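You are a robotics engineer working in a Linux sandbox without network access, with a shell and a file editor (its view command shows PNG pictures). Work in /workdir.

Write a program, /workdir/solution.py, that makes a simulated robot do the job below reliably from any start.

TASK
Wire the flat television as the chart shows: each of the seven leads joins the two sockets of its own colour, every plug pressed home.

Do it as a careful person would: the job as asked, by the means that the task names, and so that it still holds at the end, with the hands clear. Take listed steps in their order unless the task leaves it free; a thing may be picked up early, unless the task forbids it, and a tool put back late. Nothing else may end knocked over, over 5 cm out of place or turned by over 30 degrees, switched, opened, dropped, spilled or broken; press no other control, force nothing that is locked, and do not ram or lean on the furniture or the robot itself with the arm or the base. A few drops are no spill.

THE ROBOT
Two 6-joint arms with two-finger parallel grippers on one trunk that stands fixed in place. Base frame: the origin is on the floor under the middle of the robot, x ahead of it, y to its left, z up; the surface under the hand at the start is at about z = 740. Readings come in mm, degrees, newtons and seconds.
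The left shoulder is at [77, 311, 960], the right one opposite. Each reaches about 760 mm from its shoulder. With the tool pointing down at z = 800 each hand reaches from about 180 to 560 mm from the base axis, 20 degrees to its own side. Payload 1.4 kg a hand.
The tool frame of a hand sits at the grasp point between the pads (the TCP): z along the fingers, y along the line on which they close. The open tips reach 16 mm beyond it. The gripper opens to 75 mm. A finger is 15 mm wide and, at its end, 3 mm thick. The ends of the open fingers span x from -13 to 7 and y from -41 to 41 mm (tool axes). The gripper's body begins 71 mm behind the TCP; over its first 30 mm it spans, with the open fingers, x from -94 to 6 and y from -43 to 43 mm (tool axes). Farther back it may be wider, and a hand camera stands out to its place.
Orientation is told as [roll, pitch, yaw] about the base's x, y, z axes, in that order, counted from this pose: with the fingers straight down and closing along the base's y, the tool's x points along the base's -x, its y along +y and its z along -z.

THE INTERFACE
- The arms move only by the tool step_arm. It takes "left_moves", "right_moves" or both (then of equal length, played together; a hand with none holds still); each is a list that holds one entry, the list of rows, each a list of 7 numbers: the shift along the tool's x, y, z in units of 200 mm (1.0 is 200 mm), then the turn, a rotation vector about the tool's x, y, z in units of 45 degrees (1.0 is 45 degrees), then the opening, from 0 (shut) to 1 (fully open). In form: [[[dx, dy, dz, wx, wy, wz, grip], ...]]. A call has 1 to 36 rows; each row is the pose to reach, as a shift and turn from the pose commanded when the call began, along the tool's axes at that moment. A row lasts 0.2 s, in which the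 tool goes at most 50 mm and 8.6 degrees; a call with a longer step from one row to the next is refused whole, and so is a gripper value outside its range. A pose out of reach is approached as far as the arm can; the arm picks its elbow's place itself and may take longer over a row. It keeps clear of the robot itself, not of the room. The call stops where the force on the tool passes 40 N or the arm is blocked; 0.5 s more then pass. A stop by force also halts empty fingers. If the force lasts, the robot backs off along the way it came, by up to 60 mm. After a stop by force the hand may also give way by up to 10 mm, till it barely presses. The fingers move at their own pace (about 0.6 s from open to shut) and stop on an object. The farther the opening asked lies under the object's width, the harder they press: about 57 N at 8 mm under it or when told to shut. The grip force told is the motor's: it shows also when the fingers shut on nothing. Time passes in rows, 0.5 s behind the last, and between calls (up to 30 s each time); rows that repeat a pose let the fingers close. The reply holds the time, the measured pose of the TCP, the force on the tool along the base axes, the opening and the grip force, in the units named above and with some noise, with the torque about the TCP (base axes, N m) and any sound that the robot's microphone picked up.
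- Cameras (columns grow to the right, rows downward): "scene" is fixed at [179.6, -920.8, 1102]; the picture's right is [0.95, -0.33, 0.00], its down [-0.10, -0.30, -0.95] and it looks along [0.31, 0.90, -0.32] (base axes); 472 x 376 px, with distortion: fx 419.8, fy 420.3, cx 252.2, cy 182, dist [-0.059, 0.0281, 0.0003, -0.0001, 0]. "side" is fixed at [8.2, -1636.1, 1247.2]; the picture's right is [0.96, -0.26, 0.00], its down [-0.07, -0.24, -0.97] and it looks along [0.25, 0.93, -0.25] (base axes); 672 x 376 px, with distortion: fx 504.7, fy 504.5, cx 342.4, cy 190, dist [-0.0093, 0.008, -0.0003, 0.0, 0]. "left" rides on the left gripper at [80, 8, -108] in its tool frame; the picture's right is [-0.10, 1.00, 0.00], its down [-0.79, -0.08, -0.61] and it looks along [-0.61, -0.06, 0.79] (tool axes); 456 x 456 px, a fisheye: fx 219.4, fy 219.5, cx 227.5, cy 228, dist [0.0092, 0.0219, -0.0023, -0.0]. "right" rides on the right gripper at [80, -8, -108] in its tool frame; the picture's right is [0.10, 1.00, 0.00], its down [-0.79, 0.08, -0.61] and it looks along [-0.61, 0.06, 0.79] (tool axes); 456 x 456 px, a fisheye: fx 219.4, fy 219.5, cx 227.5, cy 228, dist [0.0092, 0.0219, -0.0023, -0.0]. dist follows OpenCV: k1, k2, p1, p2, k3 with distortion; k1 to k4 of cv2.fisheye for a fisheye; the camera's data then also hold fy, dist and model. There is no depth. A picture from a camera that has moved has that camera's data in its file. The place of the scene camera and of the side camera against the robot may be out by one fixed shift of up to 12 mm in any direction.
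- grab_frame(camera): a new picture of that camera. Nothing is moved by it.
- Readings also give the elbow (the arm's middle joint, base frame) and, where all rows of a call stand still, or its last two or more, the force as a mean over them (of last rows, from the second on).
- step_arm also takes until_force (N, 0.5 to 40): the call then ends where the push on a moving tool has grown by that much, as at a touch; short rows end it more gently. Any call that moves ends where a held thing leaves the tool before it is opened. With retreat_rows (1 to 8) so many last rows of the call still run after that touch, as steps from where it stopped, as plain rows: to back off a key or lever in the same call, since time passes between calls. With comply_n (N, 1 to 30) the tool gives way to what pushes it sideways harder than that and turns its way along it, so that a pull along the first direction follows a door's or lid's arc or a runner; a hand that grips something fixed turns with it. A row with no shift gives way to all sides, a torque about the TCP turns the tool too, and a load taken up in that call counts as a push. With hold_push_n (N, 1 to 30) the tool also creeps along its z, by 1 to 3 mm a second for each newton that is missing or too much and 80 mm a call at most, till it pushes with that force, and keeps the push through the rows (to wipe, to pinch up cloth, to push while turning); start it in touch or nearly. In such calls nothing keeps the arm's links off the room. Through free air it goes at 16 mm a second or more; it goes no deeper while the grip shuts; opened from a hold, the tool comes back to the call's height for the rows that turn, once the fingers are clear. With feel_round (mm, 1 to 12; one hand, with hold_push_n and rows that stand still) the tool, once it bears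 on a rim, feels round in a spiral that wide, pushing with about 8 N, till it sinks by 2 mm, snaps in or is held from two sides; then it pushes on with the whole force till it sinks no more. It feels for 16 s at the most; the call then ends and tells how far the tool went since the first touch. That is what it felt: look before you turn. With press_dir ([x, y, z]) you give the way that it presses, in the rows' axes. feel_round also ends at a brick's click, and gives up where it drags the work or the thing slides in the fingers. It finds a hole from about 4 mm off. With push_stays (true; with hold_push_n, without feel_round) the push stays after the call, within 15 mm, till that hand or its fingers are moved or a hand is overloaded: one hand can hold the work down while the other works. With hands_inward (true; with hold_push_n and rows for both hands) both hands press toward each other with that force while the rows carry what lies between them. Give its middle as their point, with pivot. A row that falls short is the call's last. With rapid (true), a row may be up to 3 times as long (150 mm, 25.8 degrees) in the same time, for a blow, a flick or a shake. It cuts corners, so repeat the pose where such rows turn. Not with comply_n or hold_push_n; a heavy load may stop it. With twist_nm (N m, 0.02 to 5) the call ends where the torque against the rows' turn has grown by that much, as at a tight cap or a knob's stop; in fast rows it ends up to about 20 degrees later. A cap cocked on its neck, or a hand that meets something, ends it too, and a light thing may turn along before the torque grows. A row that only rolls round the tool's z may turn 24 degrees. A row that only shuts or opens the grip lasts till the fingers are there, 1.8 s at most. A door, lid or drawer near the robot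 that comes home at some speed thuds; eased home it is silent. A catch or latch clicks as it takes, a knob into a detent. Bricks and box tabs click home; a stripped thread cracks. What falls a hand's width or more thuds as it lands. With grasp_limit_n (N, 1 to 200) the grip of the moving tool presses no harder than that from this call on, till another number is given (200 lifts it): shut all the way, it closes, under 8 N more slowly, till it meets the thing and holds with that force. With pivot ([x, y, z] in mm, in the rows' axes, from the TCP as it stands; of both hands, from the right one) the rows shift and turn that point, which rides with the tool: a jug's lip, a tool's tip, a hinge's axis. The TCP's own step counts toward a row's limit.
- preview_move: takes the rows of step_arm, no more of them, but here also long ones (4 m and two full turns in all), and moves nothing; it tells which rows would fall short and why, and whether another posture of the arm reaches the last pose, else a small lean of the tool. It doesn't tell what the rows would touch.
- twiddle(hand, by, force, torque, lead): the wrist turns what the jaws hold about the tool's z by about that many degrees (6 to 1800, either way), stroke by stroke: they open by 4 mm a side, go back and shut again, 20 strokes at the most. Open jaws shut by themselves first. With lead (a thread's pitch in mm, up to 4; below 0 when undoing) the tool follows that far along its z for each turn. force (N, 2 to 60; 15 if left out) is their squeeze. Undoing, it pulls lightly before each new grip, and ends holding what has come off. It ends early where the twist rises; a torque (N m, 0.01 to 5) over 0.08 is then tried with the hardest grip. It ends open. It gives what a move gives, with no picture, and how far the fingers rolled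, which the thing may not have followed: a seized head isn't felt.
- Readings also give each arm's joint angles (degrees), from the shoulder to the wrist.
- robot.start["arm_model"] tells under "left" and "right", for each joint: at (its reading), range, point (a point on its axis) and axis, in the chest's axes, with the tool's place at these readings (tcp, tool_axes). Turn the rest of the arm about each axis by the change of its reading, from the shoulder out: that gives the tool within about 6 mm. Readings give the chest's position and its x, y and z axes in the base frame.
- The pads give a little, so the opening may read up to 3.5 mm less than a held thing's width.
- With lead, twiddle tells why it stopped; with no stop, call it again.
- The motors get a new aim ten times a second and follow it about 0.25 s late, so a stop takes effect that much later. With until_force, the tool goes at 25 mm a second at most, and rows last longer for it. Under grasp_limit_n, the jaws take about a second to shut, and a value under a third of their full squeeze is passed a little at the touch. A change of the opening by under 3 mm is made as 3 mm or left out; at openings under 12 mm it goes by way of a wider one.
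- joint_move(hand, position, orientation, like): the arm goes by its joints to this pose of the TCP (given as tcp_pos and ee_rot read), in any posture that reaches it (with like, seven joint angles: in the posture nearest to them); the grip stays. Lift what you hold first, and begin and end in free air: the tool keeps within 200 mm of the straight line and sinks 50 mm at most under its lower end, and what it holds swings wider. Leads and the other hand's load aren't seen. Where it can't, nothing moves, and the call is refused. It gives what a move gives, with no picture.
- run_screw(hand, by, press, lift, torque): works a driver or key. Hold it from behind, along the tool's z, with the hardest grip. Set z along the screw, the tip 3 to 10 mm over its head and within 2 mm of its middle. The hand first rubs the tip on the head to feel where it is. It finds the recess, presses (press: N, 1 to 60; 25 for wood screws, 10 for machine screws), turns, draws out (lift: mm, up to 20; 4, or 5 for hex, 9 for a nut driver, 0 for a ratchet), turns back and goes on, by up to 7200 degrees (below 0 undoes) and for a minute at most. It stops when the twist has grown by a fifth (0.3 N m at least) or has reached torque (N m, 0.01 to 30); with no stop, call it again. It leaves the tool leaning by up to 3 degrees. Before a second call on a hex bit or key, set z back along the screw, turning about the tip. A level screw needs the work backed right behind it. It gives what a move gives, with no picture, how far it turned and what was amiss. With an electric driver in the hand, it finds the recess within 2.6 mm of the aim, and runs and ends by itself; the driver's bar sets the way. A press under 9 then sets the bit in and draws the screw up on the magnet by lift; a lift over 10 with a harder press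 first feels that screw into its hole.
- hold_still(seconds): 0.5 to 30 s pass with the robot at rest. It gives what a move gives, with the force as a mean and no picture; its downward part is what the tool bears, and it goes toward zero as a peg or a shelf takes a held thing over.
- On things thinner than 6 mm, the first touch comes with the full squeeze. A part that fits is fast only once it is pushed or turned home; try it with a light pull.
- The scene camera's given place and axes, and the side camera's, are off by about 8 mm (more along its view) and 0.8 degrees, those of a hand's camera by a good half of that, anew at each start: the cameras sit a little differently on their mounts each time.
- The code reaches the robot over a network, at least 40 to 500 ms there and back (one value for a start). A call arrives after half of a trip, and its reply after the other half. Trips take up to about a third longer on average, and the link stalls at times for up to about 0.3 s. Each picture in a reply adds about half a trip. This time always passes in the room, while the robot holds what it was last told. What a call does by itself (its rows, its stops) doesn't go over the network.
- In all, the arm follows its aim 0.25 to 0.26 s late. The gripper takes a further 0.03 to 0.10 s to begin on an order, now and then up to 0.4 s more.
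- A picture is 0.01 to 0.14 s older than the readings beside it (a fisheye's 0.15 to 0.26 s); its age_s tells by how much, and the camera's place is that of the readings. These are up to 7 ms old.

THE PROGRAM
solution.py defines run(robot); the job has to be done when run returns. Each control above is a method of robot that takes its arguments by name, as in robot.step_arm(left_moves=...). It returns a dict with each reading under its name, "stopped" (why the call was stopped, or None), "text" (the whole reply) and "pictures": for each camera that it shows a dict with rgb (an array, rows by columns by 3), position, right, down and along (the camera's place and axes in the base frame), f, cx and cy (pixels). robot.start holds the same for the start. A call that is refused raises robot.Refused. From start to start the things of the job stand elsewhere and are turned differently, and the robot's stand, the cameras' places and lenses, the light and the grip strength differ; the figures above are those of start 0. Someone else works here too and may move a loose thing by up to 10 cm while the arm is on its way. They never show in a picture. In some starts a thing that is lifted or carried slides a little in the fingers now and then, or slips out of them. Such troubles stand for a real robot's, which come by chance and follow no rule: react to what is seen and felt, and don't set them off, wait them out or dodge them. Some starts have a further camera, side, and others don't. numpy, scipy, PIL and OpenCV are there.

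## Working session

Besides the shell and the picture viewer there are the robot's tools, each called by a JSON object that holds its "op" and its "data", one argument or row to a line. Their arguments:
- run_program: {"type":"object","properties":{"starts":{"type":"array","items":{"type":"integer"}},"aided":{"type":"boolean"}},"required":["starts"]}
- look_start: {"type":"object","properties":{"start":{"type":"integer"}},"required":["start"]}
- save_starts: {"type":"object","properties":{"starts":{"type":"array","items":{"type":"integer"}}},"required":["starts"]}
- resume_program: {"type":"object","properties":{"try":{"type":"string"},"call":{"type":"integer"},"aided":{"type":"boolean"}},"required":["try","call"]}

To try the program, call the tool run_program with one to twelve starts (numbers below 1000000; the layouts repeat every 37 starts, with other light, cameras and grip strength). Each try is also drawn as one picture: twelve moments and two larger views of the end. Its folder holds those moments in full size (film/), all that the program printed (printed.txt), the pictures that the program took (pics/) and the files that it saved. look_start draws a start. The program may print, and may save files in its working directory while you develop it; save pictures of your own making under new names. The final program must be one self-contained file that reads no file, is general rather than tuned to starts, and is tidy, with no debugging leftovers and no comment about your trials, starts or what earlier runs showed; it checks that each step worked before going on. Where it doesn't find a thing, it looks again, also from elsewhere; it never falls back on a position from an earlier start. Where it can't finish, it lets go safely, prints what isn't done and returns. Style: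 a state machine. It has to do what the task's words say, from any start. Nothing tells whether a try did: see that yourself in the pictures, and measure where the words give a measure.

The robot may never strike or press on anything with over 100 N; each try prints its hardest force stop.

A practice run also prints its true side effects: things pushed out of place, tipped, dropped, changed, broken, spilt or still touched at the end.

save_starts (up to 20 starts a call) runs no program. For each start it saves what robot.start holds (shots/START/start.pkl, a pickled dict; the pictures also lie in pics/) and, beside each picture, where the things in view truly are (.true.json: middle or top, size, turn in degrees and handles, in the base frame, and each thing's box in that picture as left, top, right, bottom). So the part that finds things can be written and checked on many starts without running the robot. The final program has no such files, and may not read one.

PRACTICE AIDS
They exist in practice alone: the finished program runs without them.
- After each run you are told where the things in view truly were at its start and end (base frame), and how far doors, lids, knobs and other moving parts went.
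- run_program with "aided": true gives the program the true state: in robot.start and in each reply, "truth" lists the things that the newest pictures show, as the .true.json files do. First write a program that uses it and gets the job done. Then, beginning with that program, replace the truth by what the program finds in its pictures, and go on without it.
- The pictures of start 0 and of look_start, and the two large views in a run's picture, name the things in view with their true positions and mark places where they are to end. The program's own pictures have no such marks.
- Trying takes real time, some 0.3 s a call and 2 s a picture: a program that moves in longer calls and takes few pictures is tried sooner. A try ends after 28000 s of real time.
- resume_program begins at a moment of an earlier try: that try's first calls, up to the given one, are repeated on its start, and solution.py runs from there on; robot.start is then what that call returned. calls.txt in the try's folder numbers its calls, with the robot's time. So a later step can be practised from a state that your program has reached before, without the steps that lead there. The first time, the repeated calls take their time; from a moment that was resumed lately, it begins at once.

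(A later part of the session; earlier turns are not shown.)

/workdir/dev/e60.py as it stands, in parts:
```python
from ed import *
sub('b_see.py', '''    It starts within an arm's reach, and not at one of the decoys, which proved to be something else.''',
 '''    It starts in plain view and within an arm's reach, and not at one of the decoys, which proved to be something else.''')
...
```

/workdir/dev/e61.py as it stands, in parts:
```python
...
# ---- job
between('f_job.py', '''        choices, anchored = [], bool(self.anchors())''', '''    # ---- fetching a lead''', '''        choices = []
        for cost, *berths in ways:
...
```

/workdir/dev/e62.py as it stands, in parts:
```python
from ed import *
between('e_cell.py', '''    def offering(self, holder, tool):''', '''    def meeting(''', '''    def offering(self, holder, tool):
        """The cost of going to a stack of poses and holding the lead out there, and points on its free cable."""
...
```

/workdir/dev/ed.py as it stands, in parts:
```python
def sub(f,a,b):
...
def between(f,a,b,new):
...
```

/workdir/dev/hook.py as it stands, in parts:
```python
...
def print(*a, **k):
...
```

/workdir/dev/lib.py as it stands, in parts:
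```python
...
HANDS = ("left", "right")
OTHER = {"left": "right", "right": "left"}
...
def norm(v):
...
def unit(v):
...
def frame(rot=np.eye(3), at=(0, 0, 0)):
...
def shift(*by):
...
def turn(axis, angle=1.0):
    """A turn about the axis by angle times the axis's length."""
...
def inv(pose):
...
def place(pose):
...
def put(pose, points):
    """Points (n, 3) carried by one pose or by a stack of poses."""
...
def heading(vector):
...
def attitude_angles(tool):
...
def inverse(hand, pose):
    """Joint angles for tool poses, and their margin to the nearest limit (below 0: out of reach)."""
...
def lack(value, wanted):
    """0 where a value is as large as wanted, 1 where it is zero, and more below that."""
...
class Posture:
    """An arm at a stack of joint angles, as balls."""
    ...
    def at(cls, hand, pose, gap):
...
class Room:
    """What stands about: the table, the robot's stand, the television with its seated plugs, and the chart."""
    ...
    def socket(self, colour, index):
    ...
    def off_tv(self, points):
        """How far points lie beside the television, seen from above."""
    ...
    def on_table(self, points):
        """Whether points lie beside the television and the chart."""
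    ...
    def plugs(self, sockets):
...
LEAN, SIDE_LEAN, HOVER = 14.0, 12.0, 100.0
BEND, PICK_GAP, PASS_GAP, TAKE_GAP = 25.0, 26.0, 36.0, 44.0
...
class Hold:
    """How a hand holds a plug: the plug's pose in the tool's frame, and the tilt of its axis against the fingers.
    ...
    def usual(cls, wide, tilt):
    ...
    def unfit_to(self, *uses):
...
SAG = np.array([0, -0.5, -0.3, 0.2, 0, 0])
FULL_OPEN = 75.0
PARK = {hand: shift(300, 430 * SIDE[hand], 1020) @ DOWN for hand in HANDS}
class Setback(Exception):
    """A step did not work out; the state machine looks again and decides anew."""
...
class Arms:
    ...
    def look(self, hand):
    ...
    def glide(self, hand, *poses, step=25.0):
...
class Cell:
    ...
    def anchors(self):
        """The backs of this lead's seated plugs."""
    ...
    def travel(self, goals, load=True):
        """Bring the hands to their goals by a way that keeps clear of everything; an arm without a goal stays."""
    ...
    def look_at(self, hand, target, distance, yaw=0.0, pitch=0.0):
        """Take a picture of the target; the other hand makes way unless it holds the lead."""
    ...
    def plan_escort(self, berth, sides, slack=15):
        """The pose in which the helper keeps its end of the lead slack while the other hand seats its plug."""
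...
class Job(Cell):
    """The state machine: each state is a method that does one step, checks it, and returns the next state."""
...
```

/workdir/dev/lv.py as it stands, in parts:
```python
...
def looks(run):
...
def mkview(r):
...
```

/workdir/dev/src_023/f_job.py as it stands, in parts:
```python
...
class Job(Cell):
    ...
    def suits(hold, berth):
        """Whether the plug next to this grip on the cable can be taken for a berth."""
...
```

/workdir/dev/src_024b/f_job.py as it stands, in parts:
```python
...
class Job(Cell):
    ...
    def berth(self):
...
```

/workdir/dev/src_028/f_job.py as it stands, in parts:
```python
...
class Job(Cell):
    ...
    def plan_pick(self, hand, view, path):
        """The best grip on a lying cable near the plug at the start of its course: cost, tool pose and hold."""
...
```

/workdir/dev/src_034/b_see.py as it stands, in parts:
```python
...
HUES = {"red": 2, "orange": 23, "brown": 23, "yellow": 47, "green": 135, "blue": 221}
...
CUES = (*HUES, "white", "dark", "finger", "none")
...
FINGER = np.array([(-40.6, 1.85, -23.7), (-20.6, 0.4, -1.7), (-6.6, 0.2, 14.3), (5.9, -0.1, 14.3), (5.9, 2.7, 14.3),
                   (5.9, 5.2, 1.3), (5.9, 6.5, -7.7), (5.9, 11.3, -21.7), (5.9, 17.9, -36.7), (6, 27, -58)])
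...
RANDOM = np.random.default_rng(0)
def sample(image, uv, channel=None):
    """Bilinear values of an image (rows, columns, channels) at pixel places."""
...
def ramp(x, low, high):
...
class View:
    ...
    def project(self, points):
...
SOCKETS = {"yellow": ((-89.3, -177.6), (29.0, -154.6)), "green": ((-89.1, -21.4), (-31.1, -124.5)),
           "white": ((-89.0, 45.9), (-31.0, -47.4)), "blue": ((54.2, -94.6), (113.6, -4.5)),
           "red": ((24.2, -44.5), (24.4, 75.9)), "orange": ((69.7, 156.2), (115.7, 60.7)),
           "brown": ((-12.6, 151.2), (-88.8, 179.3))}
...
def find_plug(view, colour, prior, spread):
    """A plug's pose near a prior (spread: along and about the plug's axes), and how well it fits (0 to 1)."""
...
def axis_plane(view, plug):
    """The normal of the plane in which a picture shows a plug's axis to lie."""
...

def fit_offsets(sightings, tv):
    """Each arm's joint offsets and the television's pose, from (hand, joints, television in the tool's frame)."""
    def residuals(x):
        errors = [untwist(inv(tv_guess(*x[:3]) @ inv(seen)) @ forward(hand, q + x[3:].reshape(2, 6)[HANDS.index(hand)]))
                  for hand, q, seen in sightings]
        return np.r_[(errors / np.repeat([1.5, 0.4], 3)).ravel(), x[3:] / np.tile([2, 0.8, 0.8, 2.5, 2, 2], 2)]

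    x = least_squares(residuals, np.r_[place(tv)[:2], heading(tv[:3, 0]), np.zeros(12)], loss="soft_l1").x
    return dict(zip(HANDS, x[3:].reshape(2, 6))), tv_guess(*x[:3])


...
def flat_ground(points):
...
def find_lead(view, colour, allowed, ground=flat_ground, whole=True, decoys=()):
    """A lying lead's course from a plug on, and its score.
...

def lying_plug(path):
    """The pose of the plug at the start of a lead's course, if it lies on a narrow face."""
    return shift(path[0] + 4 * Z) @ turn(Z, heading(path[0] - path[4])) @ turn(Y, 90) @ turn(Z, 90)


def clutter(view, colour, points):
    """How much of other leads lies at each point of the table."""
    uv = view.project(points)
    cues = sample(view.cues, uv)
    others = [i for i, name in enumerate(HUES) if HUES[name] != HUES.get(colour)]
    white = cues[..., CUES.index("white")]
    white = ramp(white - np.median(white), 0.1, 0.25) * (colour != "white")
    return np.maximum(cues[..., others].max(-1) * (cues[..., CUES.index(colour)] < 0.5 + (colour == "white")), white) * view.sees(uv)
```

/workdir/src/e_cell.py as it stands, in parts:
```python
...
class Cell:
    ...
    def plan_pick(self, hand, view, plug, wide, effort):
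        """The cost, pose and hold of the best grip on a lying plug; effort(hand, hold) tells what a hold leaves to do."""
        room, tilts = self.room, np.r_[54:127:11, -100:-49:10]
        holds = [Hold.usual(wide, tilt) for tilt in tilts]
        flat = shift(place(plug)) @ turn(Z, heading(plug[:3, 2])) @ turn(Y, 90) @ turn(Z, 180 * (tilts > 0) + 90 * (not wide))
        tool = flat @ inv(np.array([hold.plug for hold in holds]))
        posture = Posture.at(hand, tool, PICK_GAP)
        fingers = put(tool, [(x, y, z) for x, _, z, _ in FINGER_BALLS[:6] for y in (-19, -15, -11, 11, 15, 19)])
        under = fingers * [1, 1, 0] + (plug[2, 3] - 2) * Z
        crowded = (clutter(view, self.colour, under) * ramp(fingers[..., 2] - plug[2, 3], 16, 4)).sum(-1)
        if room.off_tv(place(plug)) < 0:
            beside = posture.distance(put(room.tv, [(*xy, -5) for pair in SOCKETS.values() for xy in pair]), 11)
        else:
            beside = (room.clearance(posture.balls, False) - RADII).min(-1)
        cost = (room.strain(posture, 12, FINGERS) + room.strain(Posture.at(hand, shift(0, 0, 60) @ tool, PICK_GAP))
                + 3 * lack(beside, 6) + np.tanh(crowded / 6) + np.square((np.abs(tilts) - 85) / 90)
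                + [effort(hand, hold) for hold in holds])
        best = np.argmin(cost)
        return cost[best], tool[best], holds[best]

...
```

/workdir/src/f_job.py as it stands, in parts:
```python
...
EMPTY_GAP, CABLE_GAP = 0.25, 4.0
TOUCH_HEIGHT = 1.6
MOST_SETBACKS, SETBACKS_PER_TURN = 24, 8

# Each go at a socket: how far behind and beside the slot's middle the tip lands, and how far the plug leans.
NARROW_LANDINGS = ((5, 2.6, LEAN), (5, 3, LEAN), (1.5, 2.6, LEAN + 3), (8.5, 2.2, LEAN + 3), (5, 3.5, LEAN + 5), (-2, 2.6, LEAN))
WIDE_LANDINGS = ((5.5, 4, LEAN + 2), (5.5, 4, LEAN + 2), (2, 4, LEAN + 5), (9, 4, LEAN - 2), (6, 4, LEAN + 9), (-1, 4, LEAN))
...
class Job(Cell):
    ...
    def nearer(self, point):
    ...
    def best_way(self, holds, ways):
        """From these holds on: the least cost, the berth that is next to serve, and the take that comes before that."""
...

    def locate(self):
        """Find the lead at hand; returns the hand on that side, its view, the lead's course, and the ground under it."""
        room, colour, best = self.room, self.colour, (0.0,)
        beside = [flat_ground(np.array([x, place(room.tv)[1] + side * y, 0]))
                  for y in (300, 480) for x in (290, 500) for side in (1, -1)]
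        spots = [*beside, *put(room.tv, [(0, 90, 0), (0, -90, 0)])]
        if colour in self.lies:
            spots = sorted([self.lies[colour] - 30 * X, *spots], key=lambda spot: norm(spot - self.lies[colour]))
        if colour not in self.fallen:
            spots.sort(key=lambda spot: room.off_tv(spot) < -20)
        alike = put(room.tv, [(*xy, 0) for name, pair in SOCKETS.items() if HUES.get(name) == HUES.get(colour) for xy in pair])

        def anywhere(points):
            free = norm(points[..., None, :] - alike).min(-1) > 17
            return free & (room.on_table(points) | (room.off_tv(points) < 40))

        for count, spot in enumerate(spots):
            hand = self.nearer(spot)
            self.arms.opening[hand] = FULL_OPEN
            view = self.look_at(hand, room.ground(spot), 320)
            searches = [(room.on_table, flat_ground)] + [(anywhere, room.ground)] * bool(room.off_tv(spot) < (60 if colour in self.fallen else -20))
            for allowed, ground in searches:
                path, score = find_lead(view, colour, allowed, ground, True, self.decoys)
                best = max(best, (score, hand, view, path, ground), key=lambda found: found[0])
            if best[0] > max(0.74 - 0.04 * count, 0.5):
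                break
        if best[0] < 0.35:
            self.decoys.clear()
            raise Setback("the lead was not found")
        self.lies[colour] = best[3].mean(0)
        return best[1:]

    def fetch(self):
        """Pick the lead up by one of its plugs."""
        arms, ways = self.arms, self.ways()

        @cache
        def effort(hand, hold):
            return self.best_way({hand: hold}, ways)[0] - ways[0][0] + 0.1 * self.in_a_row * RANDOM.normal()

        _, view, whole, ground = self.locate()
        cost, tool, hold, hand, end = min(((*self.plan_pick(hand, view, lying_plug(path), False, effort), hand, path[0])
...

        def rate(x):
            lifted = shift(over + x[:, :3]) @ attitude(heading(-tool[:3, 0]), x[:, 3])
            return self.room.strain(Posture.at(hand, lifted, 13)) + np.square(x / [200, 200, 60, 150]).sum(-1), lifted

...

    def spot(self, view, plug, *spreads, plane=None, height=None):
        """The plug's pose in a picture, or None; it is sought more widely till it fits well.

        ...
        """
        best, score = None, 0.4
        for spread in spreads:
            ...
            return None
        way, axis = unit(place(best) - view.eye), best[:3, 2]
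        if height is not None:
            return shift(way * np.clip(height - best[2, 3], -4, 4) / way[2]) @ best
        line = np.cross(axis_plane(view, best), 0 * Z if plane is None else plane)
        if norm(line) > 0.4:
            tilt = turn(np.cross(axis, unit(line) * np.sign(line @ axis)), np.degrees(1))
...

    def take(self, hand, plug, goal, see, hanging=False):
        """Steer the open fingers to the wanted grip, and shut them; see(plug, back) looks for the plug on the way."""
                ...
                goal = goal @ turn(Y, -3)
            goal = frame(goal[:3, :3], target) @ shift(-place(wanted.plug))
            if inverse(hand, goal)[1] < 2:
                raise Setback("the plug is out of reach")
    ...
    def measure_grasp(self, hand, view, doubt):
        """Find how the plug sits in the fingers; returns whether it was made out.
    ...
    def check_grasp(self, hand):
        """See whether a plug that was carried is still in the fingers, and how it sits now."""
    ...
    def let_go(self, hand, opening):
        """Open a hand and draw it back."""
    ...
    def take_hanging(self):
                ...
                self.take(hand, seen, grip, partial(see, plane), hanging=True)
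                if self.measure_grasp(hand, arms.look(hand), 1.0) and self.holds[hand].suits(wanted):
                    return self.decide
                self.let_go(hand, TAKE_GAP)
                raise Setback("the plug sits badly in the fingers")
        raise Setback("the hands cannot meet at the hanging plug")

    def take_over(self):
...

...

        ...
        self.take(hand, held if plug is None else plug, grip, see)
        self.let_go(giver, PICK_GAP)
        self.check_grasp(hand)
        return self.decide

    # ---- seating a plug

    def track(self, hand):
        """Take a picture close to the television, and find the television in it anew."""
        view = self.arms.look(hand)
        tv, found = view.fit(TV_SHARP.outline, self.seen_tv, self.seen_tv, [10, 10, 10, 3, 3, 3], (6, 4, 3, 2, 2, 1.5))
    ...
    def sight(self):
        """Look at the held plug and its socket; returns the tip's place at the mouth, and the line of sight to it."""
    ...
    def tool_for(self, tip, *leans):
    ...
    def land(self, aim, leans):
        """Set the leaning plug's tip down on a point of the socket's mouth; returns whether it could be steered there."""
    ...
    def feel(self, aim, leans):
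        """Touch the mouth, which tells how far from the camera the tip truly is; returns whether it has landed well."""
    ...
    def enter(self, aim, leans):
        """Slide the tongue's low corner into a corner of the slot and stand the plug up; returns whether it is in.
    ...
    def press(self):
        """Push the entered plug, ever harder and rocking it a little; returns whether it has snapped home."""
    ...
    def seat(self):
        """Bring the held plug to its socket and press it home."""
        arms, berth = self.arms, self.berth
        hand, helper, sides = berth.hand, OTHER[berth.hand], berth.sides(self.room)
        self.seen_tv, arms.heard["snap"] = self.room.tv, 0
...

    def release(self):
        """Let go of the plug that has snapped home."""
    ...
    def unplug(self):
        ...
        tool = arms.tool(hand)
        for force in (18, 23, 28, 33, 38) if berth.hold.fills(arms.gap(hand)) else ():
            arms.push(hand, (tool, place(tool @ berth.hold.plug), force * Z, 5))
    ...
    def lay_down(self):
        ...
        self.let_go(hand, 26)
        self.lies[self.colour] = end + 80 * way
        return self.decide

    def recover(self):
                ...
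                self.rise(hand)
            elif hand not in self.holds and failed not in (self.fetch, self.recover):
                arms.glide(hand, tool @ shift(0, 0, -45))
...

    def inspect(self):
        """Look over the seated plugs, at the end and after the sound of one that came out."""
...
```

```bash
cd /workdir/dev && cat > e35.py <<'E'
from ed import *
# ---- vision
sub('b_see.py','''def fit_offsets(''','''def is_wound(view, colour):
    """Whether a cable of this colour runs across the side of a finger that faces the hand's camera."""
    z = np.arange(-10, -57, -1.0)
    y = view.gap / 2 + np.outer((0.3, 0.5, 0.7), np.interp(-z, -FINGER[4:, 2], FINGER[4:, 1]))
    lines = np.stack(np.broadcast_arrays(6, [y, -y], z), -1)
    return sample(view.cues, view.project(put(view.tool, lines)), CUES.index(colour)).max(-1).min(-1).max() > 0.6


def fit_offsets(''')
between('b_see.py','def lying_plug(path):','def clutter','''def lying_plug(path, yaw=0, pitch=0):
    """The pose of the plug at the start of a lead's course, if it lies on a narrow face, turned aside and down."""
    return shift(path[0] + 4 * Z) @ turn(Z, heading(path[0] - path[4]) + yaw) @ turn(Y, 90 + pitch) @ turn(Z, 90)


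def find_lying_plug(view, colour, path):
    """That plug's pose and fit in a picture from close by; a kinked cable may have turned it any way."""
    plug, score = find_plug(view, colour, lying_plug(path), (4, 4, 4, 5, 8, 45))
    for pitch, yaw in product((0, 45), (0, 72, -72, 144, -144)):
        if score < 0.6:
            other, fit = find_plug(view, colour, lying_plug(path, yaw, pitch), (7, 7, 7, 22, 22, 60))
            plug, score = max((plug, score), (other, fit - 0.15), key=lambda found: found[1])
    return plug, score


def at_height(view, plug, height):
    """One picture hardly shows how far off a plug is: the plug moved a little along the line of sight, to a height."""
    way = unit(place(plug) - view.eye)
    return shift(way * np.clip(height - plug[2, 3], -4, 4) / way[2]) @ plug


''')
# ---- job
between('f_job.py','    def locate(self):','        _, view, whole','''    def locate(self):
        """Find the lead at hand; returns a view of it, its courses from each plug on, and the ground under it."""
        room, colour, fallen, best = self.room, self.colour, self.colour in self.fallen, (0.0,)
        beside = [flat_ground(np.array([x, place(room.tv)[1] + side * y, 0]))
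                  for y in (300, 480) for x in (290, 500) for side in (1, -1)]
        spots = [*beside, *put(room.tv, [(0, 90, 0), (0, -90, 0)])]
        if colour in self.lies:
            spots = sorted([self.lies[colour] - 30 * X, *spots], key=lambda spot: norm(spot - self.lies[colour]))
        if not fallen:
            spots.sort(key=lambda spot: room.off_tv(spot) < -20)
        alike = [place(room.socket(name, index)) for name in SOCKETS for index in (0, 1) if HUES.get(name) == HUES.get(colour)]

        def anywhere(points):
            free = norm(points[..., None, :] - alike).min(-1) > 17
            return free & (room.on_table(points) | (room.off_tv(points) < 40))

        for count, spot in enumerate(spots):
            hand, places = self.nearer(spot), [(room.on_table, flat_ground)]
            if room.off_tv(spot) < (60 if fallen else -20):
                places.append((anywhere, room.ground))
            self.arms.opening[hand] = FULL_OPEN
            view = self.look_at(hand, room.ground(spot), 320)
            for allowed, ground in places:
                path, score = find_lead(view, colour, allowed, ground, True, self.decoys)
                if score > best[0]:
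                    best = score, view, [path, path[::-1]], ground
            if fallen and best[0] < 0.5:
                # A lead that has curled up can only be followed for a stretch.
                path, score = find_lead(view, colour, room.on_table, flat_ground, False, self.decoys)
                if score / 2 > best[0]:
                    best = score / 2, view, [path], flat_ground
            if best[0] > max(0.74 - 0.04 * count, 0.5):
                break
        if best[0] < (0.25 if fallen else 0.35):
            self.decoys.clear()
            raise Setback("the lead was not found")
        self.lies[colour] = best[2][0].mean(0)
        return best[1:]

    def fetch(self):
        """Pick the lead up by one of its plugs."""
        arms, ways = self.arms, self.ways()

        @cache
        def effort(hand, hold):
            return self.best_way({hand: hold}, ways)[0] - ways[0][0] + 0.1 * self.in_a_row * RANDOM.normal()

''')
between('f_job.py','        _, view, whole','        def rate(x):\n            lifted','''        view, courses, ground = self.locate()
        picks = [(*self.plan_pick(hand, view, lying_plug(path), False, effort), hand, path)
                 for path in courses for hand in HANDS]
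        cost, tool, _, hand, course = min(picks, key=lambda pick: pick[0])
        if cost > 8:
            self.decoys += [path[0] for path in courses]
            raise Setback("the lead lies out of reach")
        arms.opening[hand] = PICK_GAP
        self.travel({hand: shift(0, 0, 40) @ tool @ shift(0, 0, -35), OTHER[hand]: PARK[OTHER[hand]]})
        arms.glide(hand, tool @ shift(0, 0, -45))
        view = arms.look(hand)
        path, score = find_lead(view, self.colour, lambda points: norm(points - course[0]) < 28, ground, False)
        plug, fit = (None, 0) if path is None else find_lying_plug(view, self.colour, path)
        if score < 0.4 and fit < 0.5:
            self.decoys.append(course[0])
            raise Setback("the lead is no longer there")
        plug = plug if fit > 0.4 else lying_plug(path)
        height = lying_plug(path)[2, 3] + 9 * ramp(abs(plug[2, 2]), 0.2, 1)
        plug = at_height(view, plug, height)

        def see(plug, _):
            view = arms.look(hand)
            seen = self.spot(view, plug, (5, 5, 4, 2, 2, 4))
            return None if seen is None else at_height(view, seen, height)

        _, tool, self.wanted = self.plan_pick(hand, view, plug, abs(plug[2, 0]) > 1.13 * abs(plug[2, 1]), effort)
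        self.take(hand, plug, tool, see)
        arms.glide(hand, shift(0, 0, 30) @ arms.tool(hand), step=12)
        self.decoys = []
        over = place(tool) + (course[-1] - course[0]) * [0.55, 0.55, 0] + 285 * Z

''')
between('f_job.py','    def spot(self','        best, score = None','''    def spot(self, view, plug, *spreads, plane=None):
        """The plug's pose in a picture, or None; it is sought more widely till it fits well.

        One picture hardly shows how its axis tilts toward the camera; that is settled by the plane in which a picture
        from another side showed the axis.
        """
''')
sub('f_job.py','''        way, axis = unit(place(best) - view.eye), best[:3, 2]
        if height is not None:
            return shift(way * np.clip(height - best[2, 3], -4, 4) / way[2]) @ best
        line = np.cross(axis_plane(view, best), 0 * Z if plane is None else plane)
''','''        axis, line = best[:3, 2], np.cross(axis_plane(view, best), 0 * Z if plane is None else plane)
''')
sub('f_job.py','''            goal = frame(goal[:3, :3], target) @ shift(-place(wanted.plug))
            if inverse''','''            goals = frame((turn(NUDGES) @ goal)[:, :3, :3], target) @ shift(-place(wanted.plug))
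            goal = goals[np.argmin(lack(inverse(hand, goals)[1], 4) + np.square(NUDGES / 15).sum(-1))]
            if inverse''')
sub('f_job.py','''TOUCH_HEIGHT = 1.6
''','''TOUCH_HEIGHT = 1.6
# Small turns of a grip that may bring it within the joints' limits.
NUDGES = np.array([*product((0, -2, 2, -4, 4), repeat=3)])
''')
sub('f_job.py','''                if self.measure_grasp(hand, arms.look(hand), 1.0) and self.holds[hand].suits(wanted):
                    return self.decide
                self.let_go(hand, TAKE_GAP)
                raise Setback("the plug sits badly in the fingers")
''','''                if not self.measure_grasp(hand, arms.look(hand), 1.0):
                    self.let_go(hand, TAKE_GAP)
                return self.check_take()
''')
sub('f_job.py','''        self.let_go(giver, PICK_GAP)
        self.check_grasp(hand)
        return self.decide
''','''        self.let_go(giver, PICK_GAP)
        self.check_grasp(hand)
        return self.check_take()

    def check_take(self):
        if self.hand not in self.holds or not self.holds[self.hand].suits(self.wanted):
            raise Setback("the plug sits badly in the fingers")
        return self.decide
''')
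between('f_job.py','        arms, berth = self.arms, self.berth\n        hand, helper, sides','    def release','''        arms, berth, misses = self.arms, self.berth, 0
        hand, helper, sides = berth.hand, OTHER[berth.hand], berth.sides(self.room)
        self.seen_tv, arms.heard["snap"] = self.room.tv, 0
        self.travel({hand: self.tool_for(HOVER * Z, LEAN, sides[0]),
                     helper: self.plan_escort(berth, sides) if helper in self.holds else PARK[helper]})
        arms.glide(hand, self.tool_for(35 * Z, LEAN, sides[0]))
        self.sight()
        for count, (back, aside, lean) in enumerate(WIDE_LANDINGS if berth.hold.wide else NARROW_LANDINGS):
            side = sides[-(count % 3 == 2)]
            go = np.array([-back, -aside * np.sign(side), 0.5]), (lean, side)
            landed = self.land(*go)
            if landed and (count % 3 != 1 or self.feel(*go)) and self.enter(*go) and self.press():
                return self.release
            tool = arms.tool(hand)
            arms.glide(hand, tool, shift(0, 0, 12) @ tool, shift(0, 0, 24) @ tool, step=10)
            if not landed:
                misses, sides = misses + 1, sides[::-1]
                self.slacken(sides, misses)
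        raise Setback("the plug does not go in")

    def slacken(self, sides, misses):
        """Something holds the hand back: see whether the cable has wound round a finger, and let it hang slacker."""
        hand, helper = self.berth.hand, OTHER[self.berth.hand]
        self.arms.sag[hand] = SAG.copy()
        for holder, hold in self.holds.items():
            if hold.tilt > 0 and is_wound(self.arms.look(holder), self.colour):
                self.holds[holder] = hold.unfit_to("hang")
        if misses > 1:
            raise Setback("the hand is held back")
        if helper in self.holds:
            self.travel({helper: self.plan_escort(self.berth, sides, slack=50)})

''')
sub('f_job.py','(18, 23, 28, 33, 38) if','(18, 23, 28, 33, 38, 38) if')
sub('f_job.py','''        self.lies[self.colour] = end + 80 * way
''','''        self.lies[self.colour] = end + 80 * way
        self.fallen.add(self.colour)
''')
between('f_job.py','''            elif hand not in self.holds and failed not in''','        stuck =','''            elif hand == self.hand and hand not in self.holds and failed in (self.take_hanging, self.take_over):
                arms.glide(hand, tool @ shift(0, 0, -45))
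        self.learn(failed)
''')
sub('f_job.py','''    def inspect(self):''','''    def learn(self, failed):
        """Note what a failed step tells about the berth, the lead and the holds, so that another way is taken."""
        if failed in (self.take_hanging, self.take_over, self.seat, self.unplug):
            self.grudges[self.berth.name] += 0.25
        if failed == self.take_hanging:
            self.kinked.add(self.colour)
        again = self.in_a_row >= 2
        for hand, hold in self.holds.items():
            if failed == self.seat and (again or "hang" in hold.unfit):
                self.holds[hand] = hold.unfit_to("seat" if hand == self.berth.hand else "hang")
            if failed == self.take_over and again and hand != self.hand and not self.anchors():
                self.holds[hand] = hold.unfit_to("pass")

    def inspect(self):''')
E
python e35.py && cd .. && ./build.sh dev/x5.py && cat dev/x5.py && python -c "import solution" && sed -n '/def recover/,/def learn/p' src/f_job.py
```

```text
_po = plan_order
def plan_order(room):
    p = _po(room); log(p, J[0].arms.offset); return p
def run(robot):
    CAP[0] = 1600
    devrun(robot, lambda j: j.run())
    def recover(self):
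        """Take stock of what is still held and step back; the longer a step fails, the further back it starts again."""
        arms, failed = self.arms, self.failed
        if not self.order:
            return self.survey if self.in_a_row < 4 else self.finish
        if failed == self.take_over and len(self.holds) == 2 and norm(place(arms.tool("left") - arms.tool("right"))) < 50:
            self.let_go(min(HANDS, key=lambda hand: (arms.gap(hand) > CABLE_GAP, hand != self.hand)), PASS_GAP)
        for hand in HANDS:
            tool = arms.tool(hand)
            if hand in self.holds and arms.gap(hand) < EMPTY_GAP:
                del self.holds[hand]
                self.lies[self.colour] = self.room.ground(place(tool))
                self.fallen.add(self.colour)
            if failed == self.seat and arms.heard["snap"] and hand == self.berth.hand:
                return self.release
            if hand not in self.holds and arms.opening[hand] < 20:
                arms.grip(hand, 26)
            if self.room.clearance(place(tool)) < 45:
                self.rise(hand)
            elif hand == self.hand and hand not in self.holds and failed in (self.take_hanging, self.take_over):
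                arms.glide(hand, tool @ shift(0, 0, -45))
        self.learn(failed)
        stuck = self.in_a_row >= (6 if self.anchors() else 4) or self.setbacks[self.colour] >= MOST_SETBACKS
        if any(stuck or arms.gap(hand) < CABLE_GAP for hand in self.holds):
            return self.lay_down
        return self.decide

    def learn(self, failed):
```

```bash
cd /workdir/dev && cat > e36.py <<'E'
from ed import *
between('e_cell.py','''        room, tilts = self.room, np.r_[54:127:11''','''        posture = Posture.at(hand, tool, PICK_GAP)''','''        room, pitch = self.room, np.degrees(np.arcsin(-plug[2, 2])) * (abs(plug[2, 2]) > 0.35)
        tilts = np.r_[54:127:11] if pitch else np.r_[54:127:11, -100:-49:10]
        holds = [Hold.usual(wide, tilt) for tilt in tilts]
        axis = shift(place(plug)) @ turn(Z, heading(plug[:3, 2])) @ turn(Y, 90 + pitch)
        tool = axis @ turn(Z, 180 * (tilts > 0) + 90 * (not wide)) @ inv(np.array([hold.plug for hold in holds]))
''')
sub('e_cell.py','np.square((np.abs(tilts) - 85) / 90)','np.square((np.abs(tilts) + pitch - 85) / 90)')
E
python e36.py && cd .. && ./build.sh dev/x5.py && cd dev && cat > t_pk.py <<'E'
from lv import *
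class A: pass
for run,n in (('034_start0',166),('034_start16',1394),('034_start17',197)):
    r=[r for r in looks(run) if r['n']==n][0]; v=mkview(r)
    path=[f for f in r['fits'] if f[0]=='lead'][0][2]
    p,f=find_lying_plug(v,r['colour'],path)
    j=Job.__new__(Job); j.room=Room(); j.room.tv=r['tv']; j.colour=r['colour']
    c,tool,h=j.plan_pick(r['h'],v,p,abs(p[2,0])>1.13*abs(p[2,1]),lambda a,b:0)
    print(f,c,np.round(attitude_angles(tool)),h.tilt,h.wide,Hold(inv(tool)@p).tilt,Hold(inv(tool)@p).wide)
    print(is_wound(v,r['colour']))
r=[r for r in looks('034_start16') if r['n']==383][0]; print(is_wound(mkview(r),'blue'))
E
python t_pk.py
```

```text
0.69250834 0.09931016082780673 [-45.  23.   0.] 53.99999999999999 False 54.00000000000008 False
False
0.657621 0.03357167005768178 [76. 10.  0.] -80.0 True -83.93697309170467 True
False
0.6864399 0.0004938271604938272 [172.   3. 180.] 87.0 False 88.29106714714645 False
False
True
```

```bash
cd /workdir && cp -r src dev/src_035 && cat sm.py | head -40
```

```text
import sys,re,glob,collections
short={'FETCH':'F','TAKE_OVER':'TO','TAKE_HANGING':'TH','SEAT':'S','UNPLUG':'U','LAY_DOWN':'LAY','INSPECT':'I','FINISH':'END','SURVEY':'SV'}
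why={'not well between':'pinch','no longer there':'gone','was not found':'nolead','lies out of reach':'far','not to be seen':'noplug','cannot meet':'meet','plug is out of reach':'reach','get round':'gives','sits badly':'bad','slipped out':'SLIP','made out':'tv','has shifted':'shift','does not go in':'noin','come out':'noout','left the tool':'DROP','blocked':'BLOCK','force':'FORCE','(out of reach':'OOR'}
tot=collections.Counter()
for d in sorted(glob.glob(f'runs/{sys.argv[1]}_start*'),key=lambda s:int(s.split('start')[1])):
    out=[];col=None;st=None
    try: lines=open(d+'/log.txt').read().split('\n')
    except: continue
    for l in lines:
        w=l.split()
        if len(w)<3: continue
        if w[2] in short:
            if w[3]!=col: col=w[3]; out.append(f'[{col}]')
            st=short[w[2]]; out.append(st+w[1]); tot[st]+=1
        elif w[2]=='SETBACK':
            k=next((v for k,v in why.items() if k in l),l[20:60]); out[-1]+='!'+k; tot[st+'!'+k]+=1
        elif w[2]=='ENTER': out[-1]+='+' if w[-1]=='True' else '-'; tot['enter'+w[-1]]+=1
        elif w[2]=='PRESS': out[-1]+='P' if w[-1]=='True' else 'p'; tot['press'+w[-1]]+=1
        elif 'heard: pop' in l or 'heard: thud' in l: out[-1]+='(pop)' if 'pop' in l else '(thud)'
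        elif w[2]=='WALL' and len(sys.argv)>2: out.append(l[12:])
        elif w[2]=='Traceback' and 'cap' not in ''.join(lines[-6:]): out.append('CRASH')
    print(d.split('start')[1]+':',' '.join(out))
print(dict(sorted(tot.items())))
```

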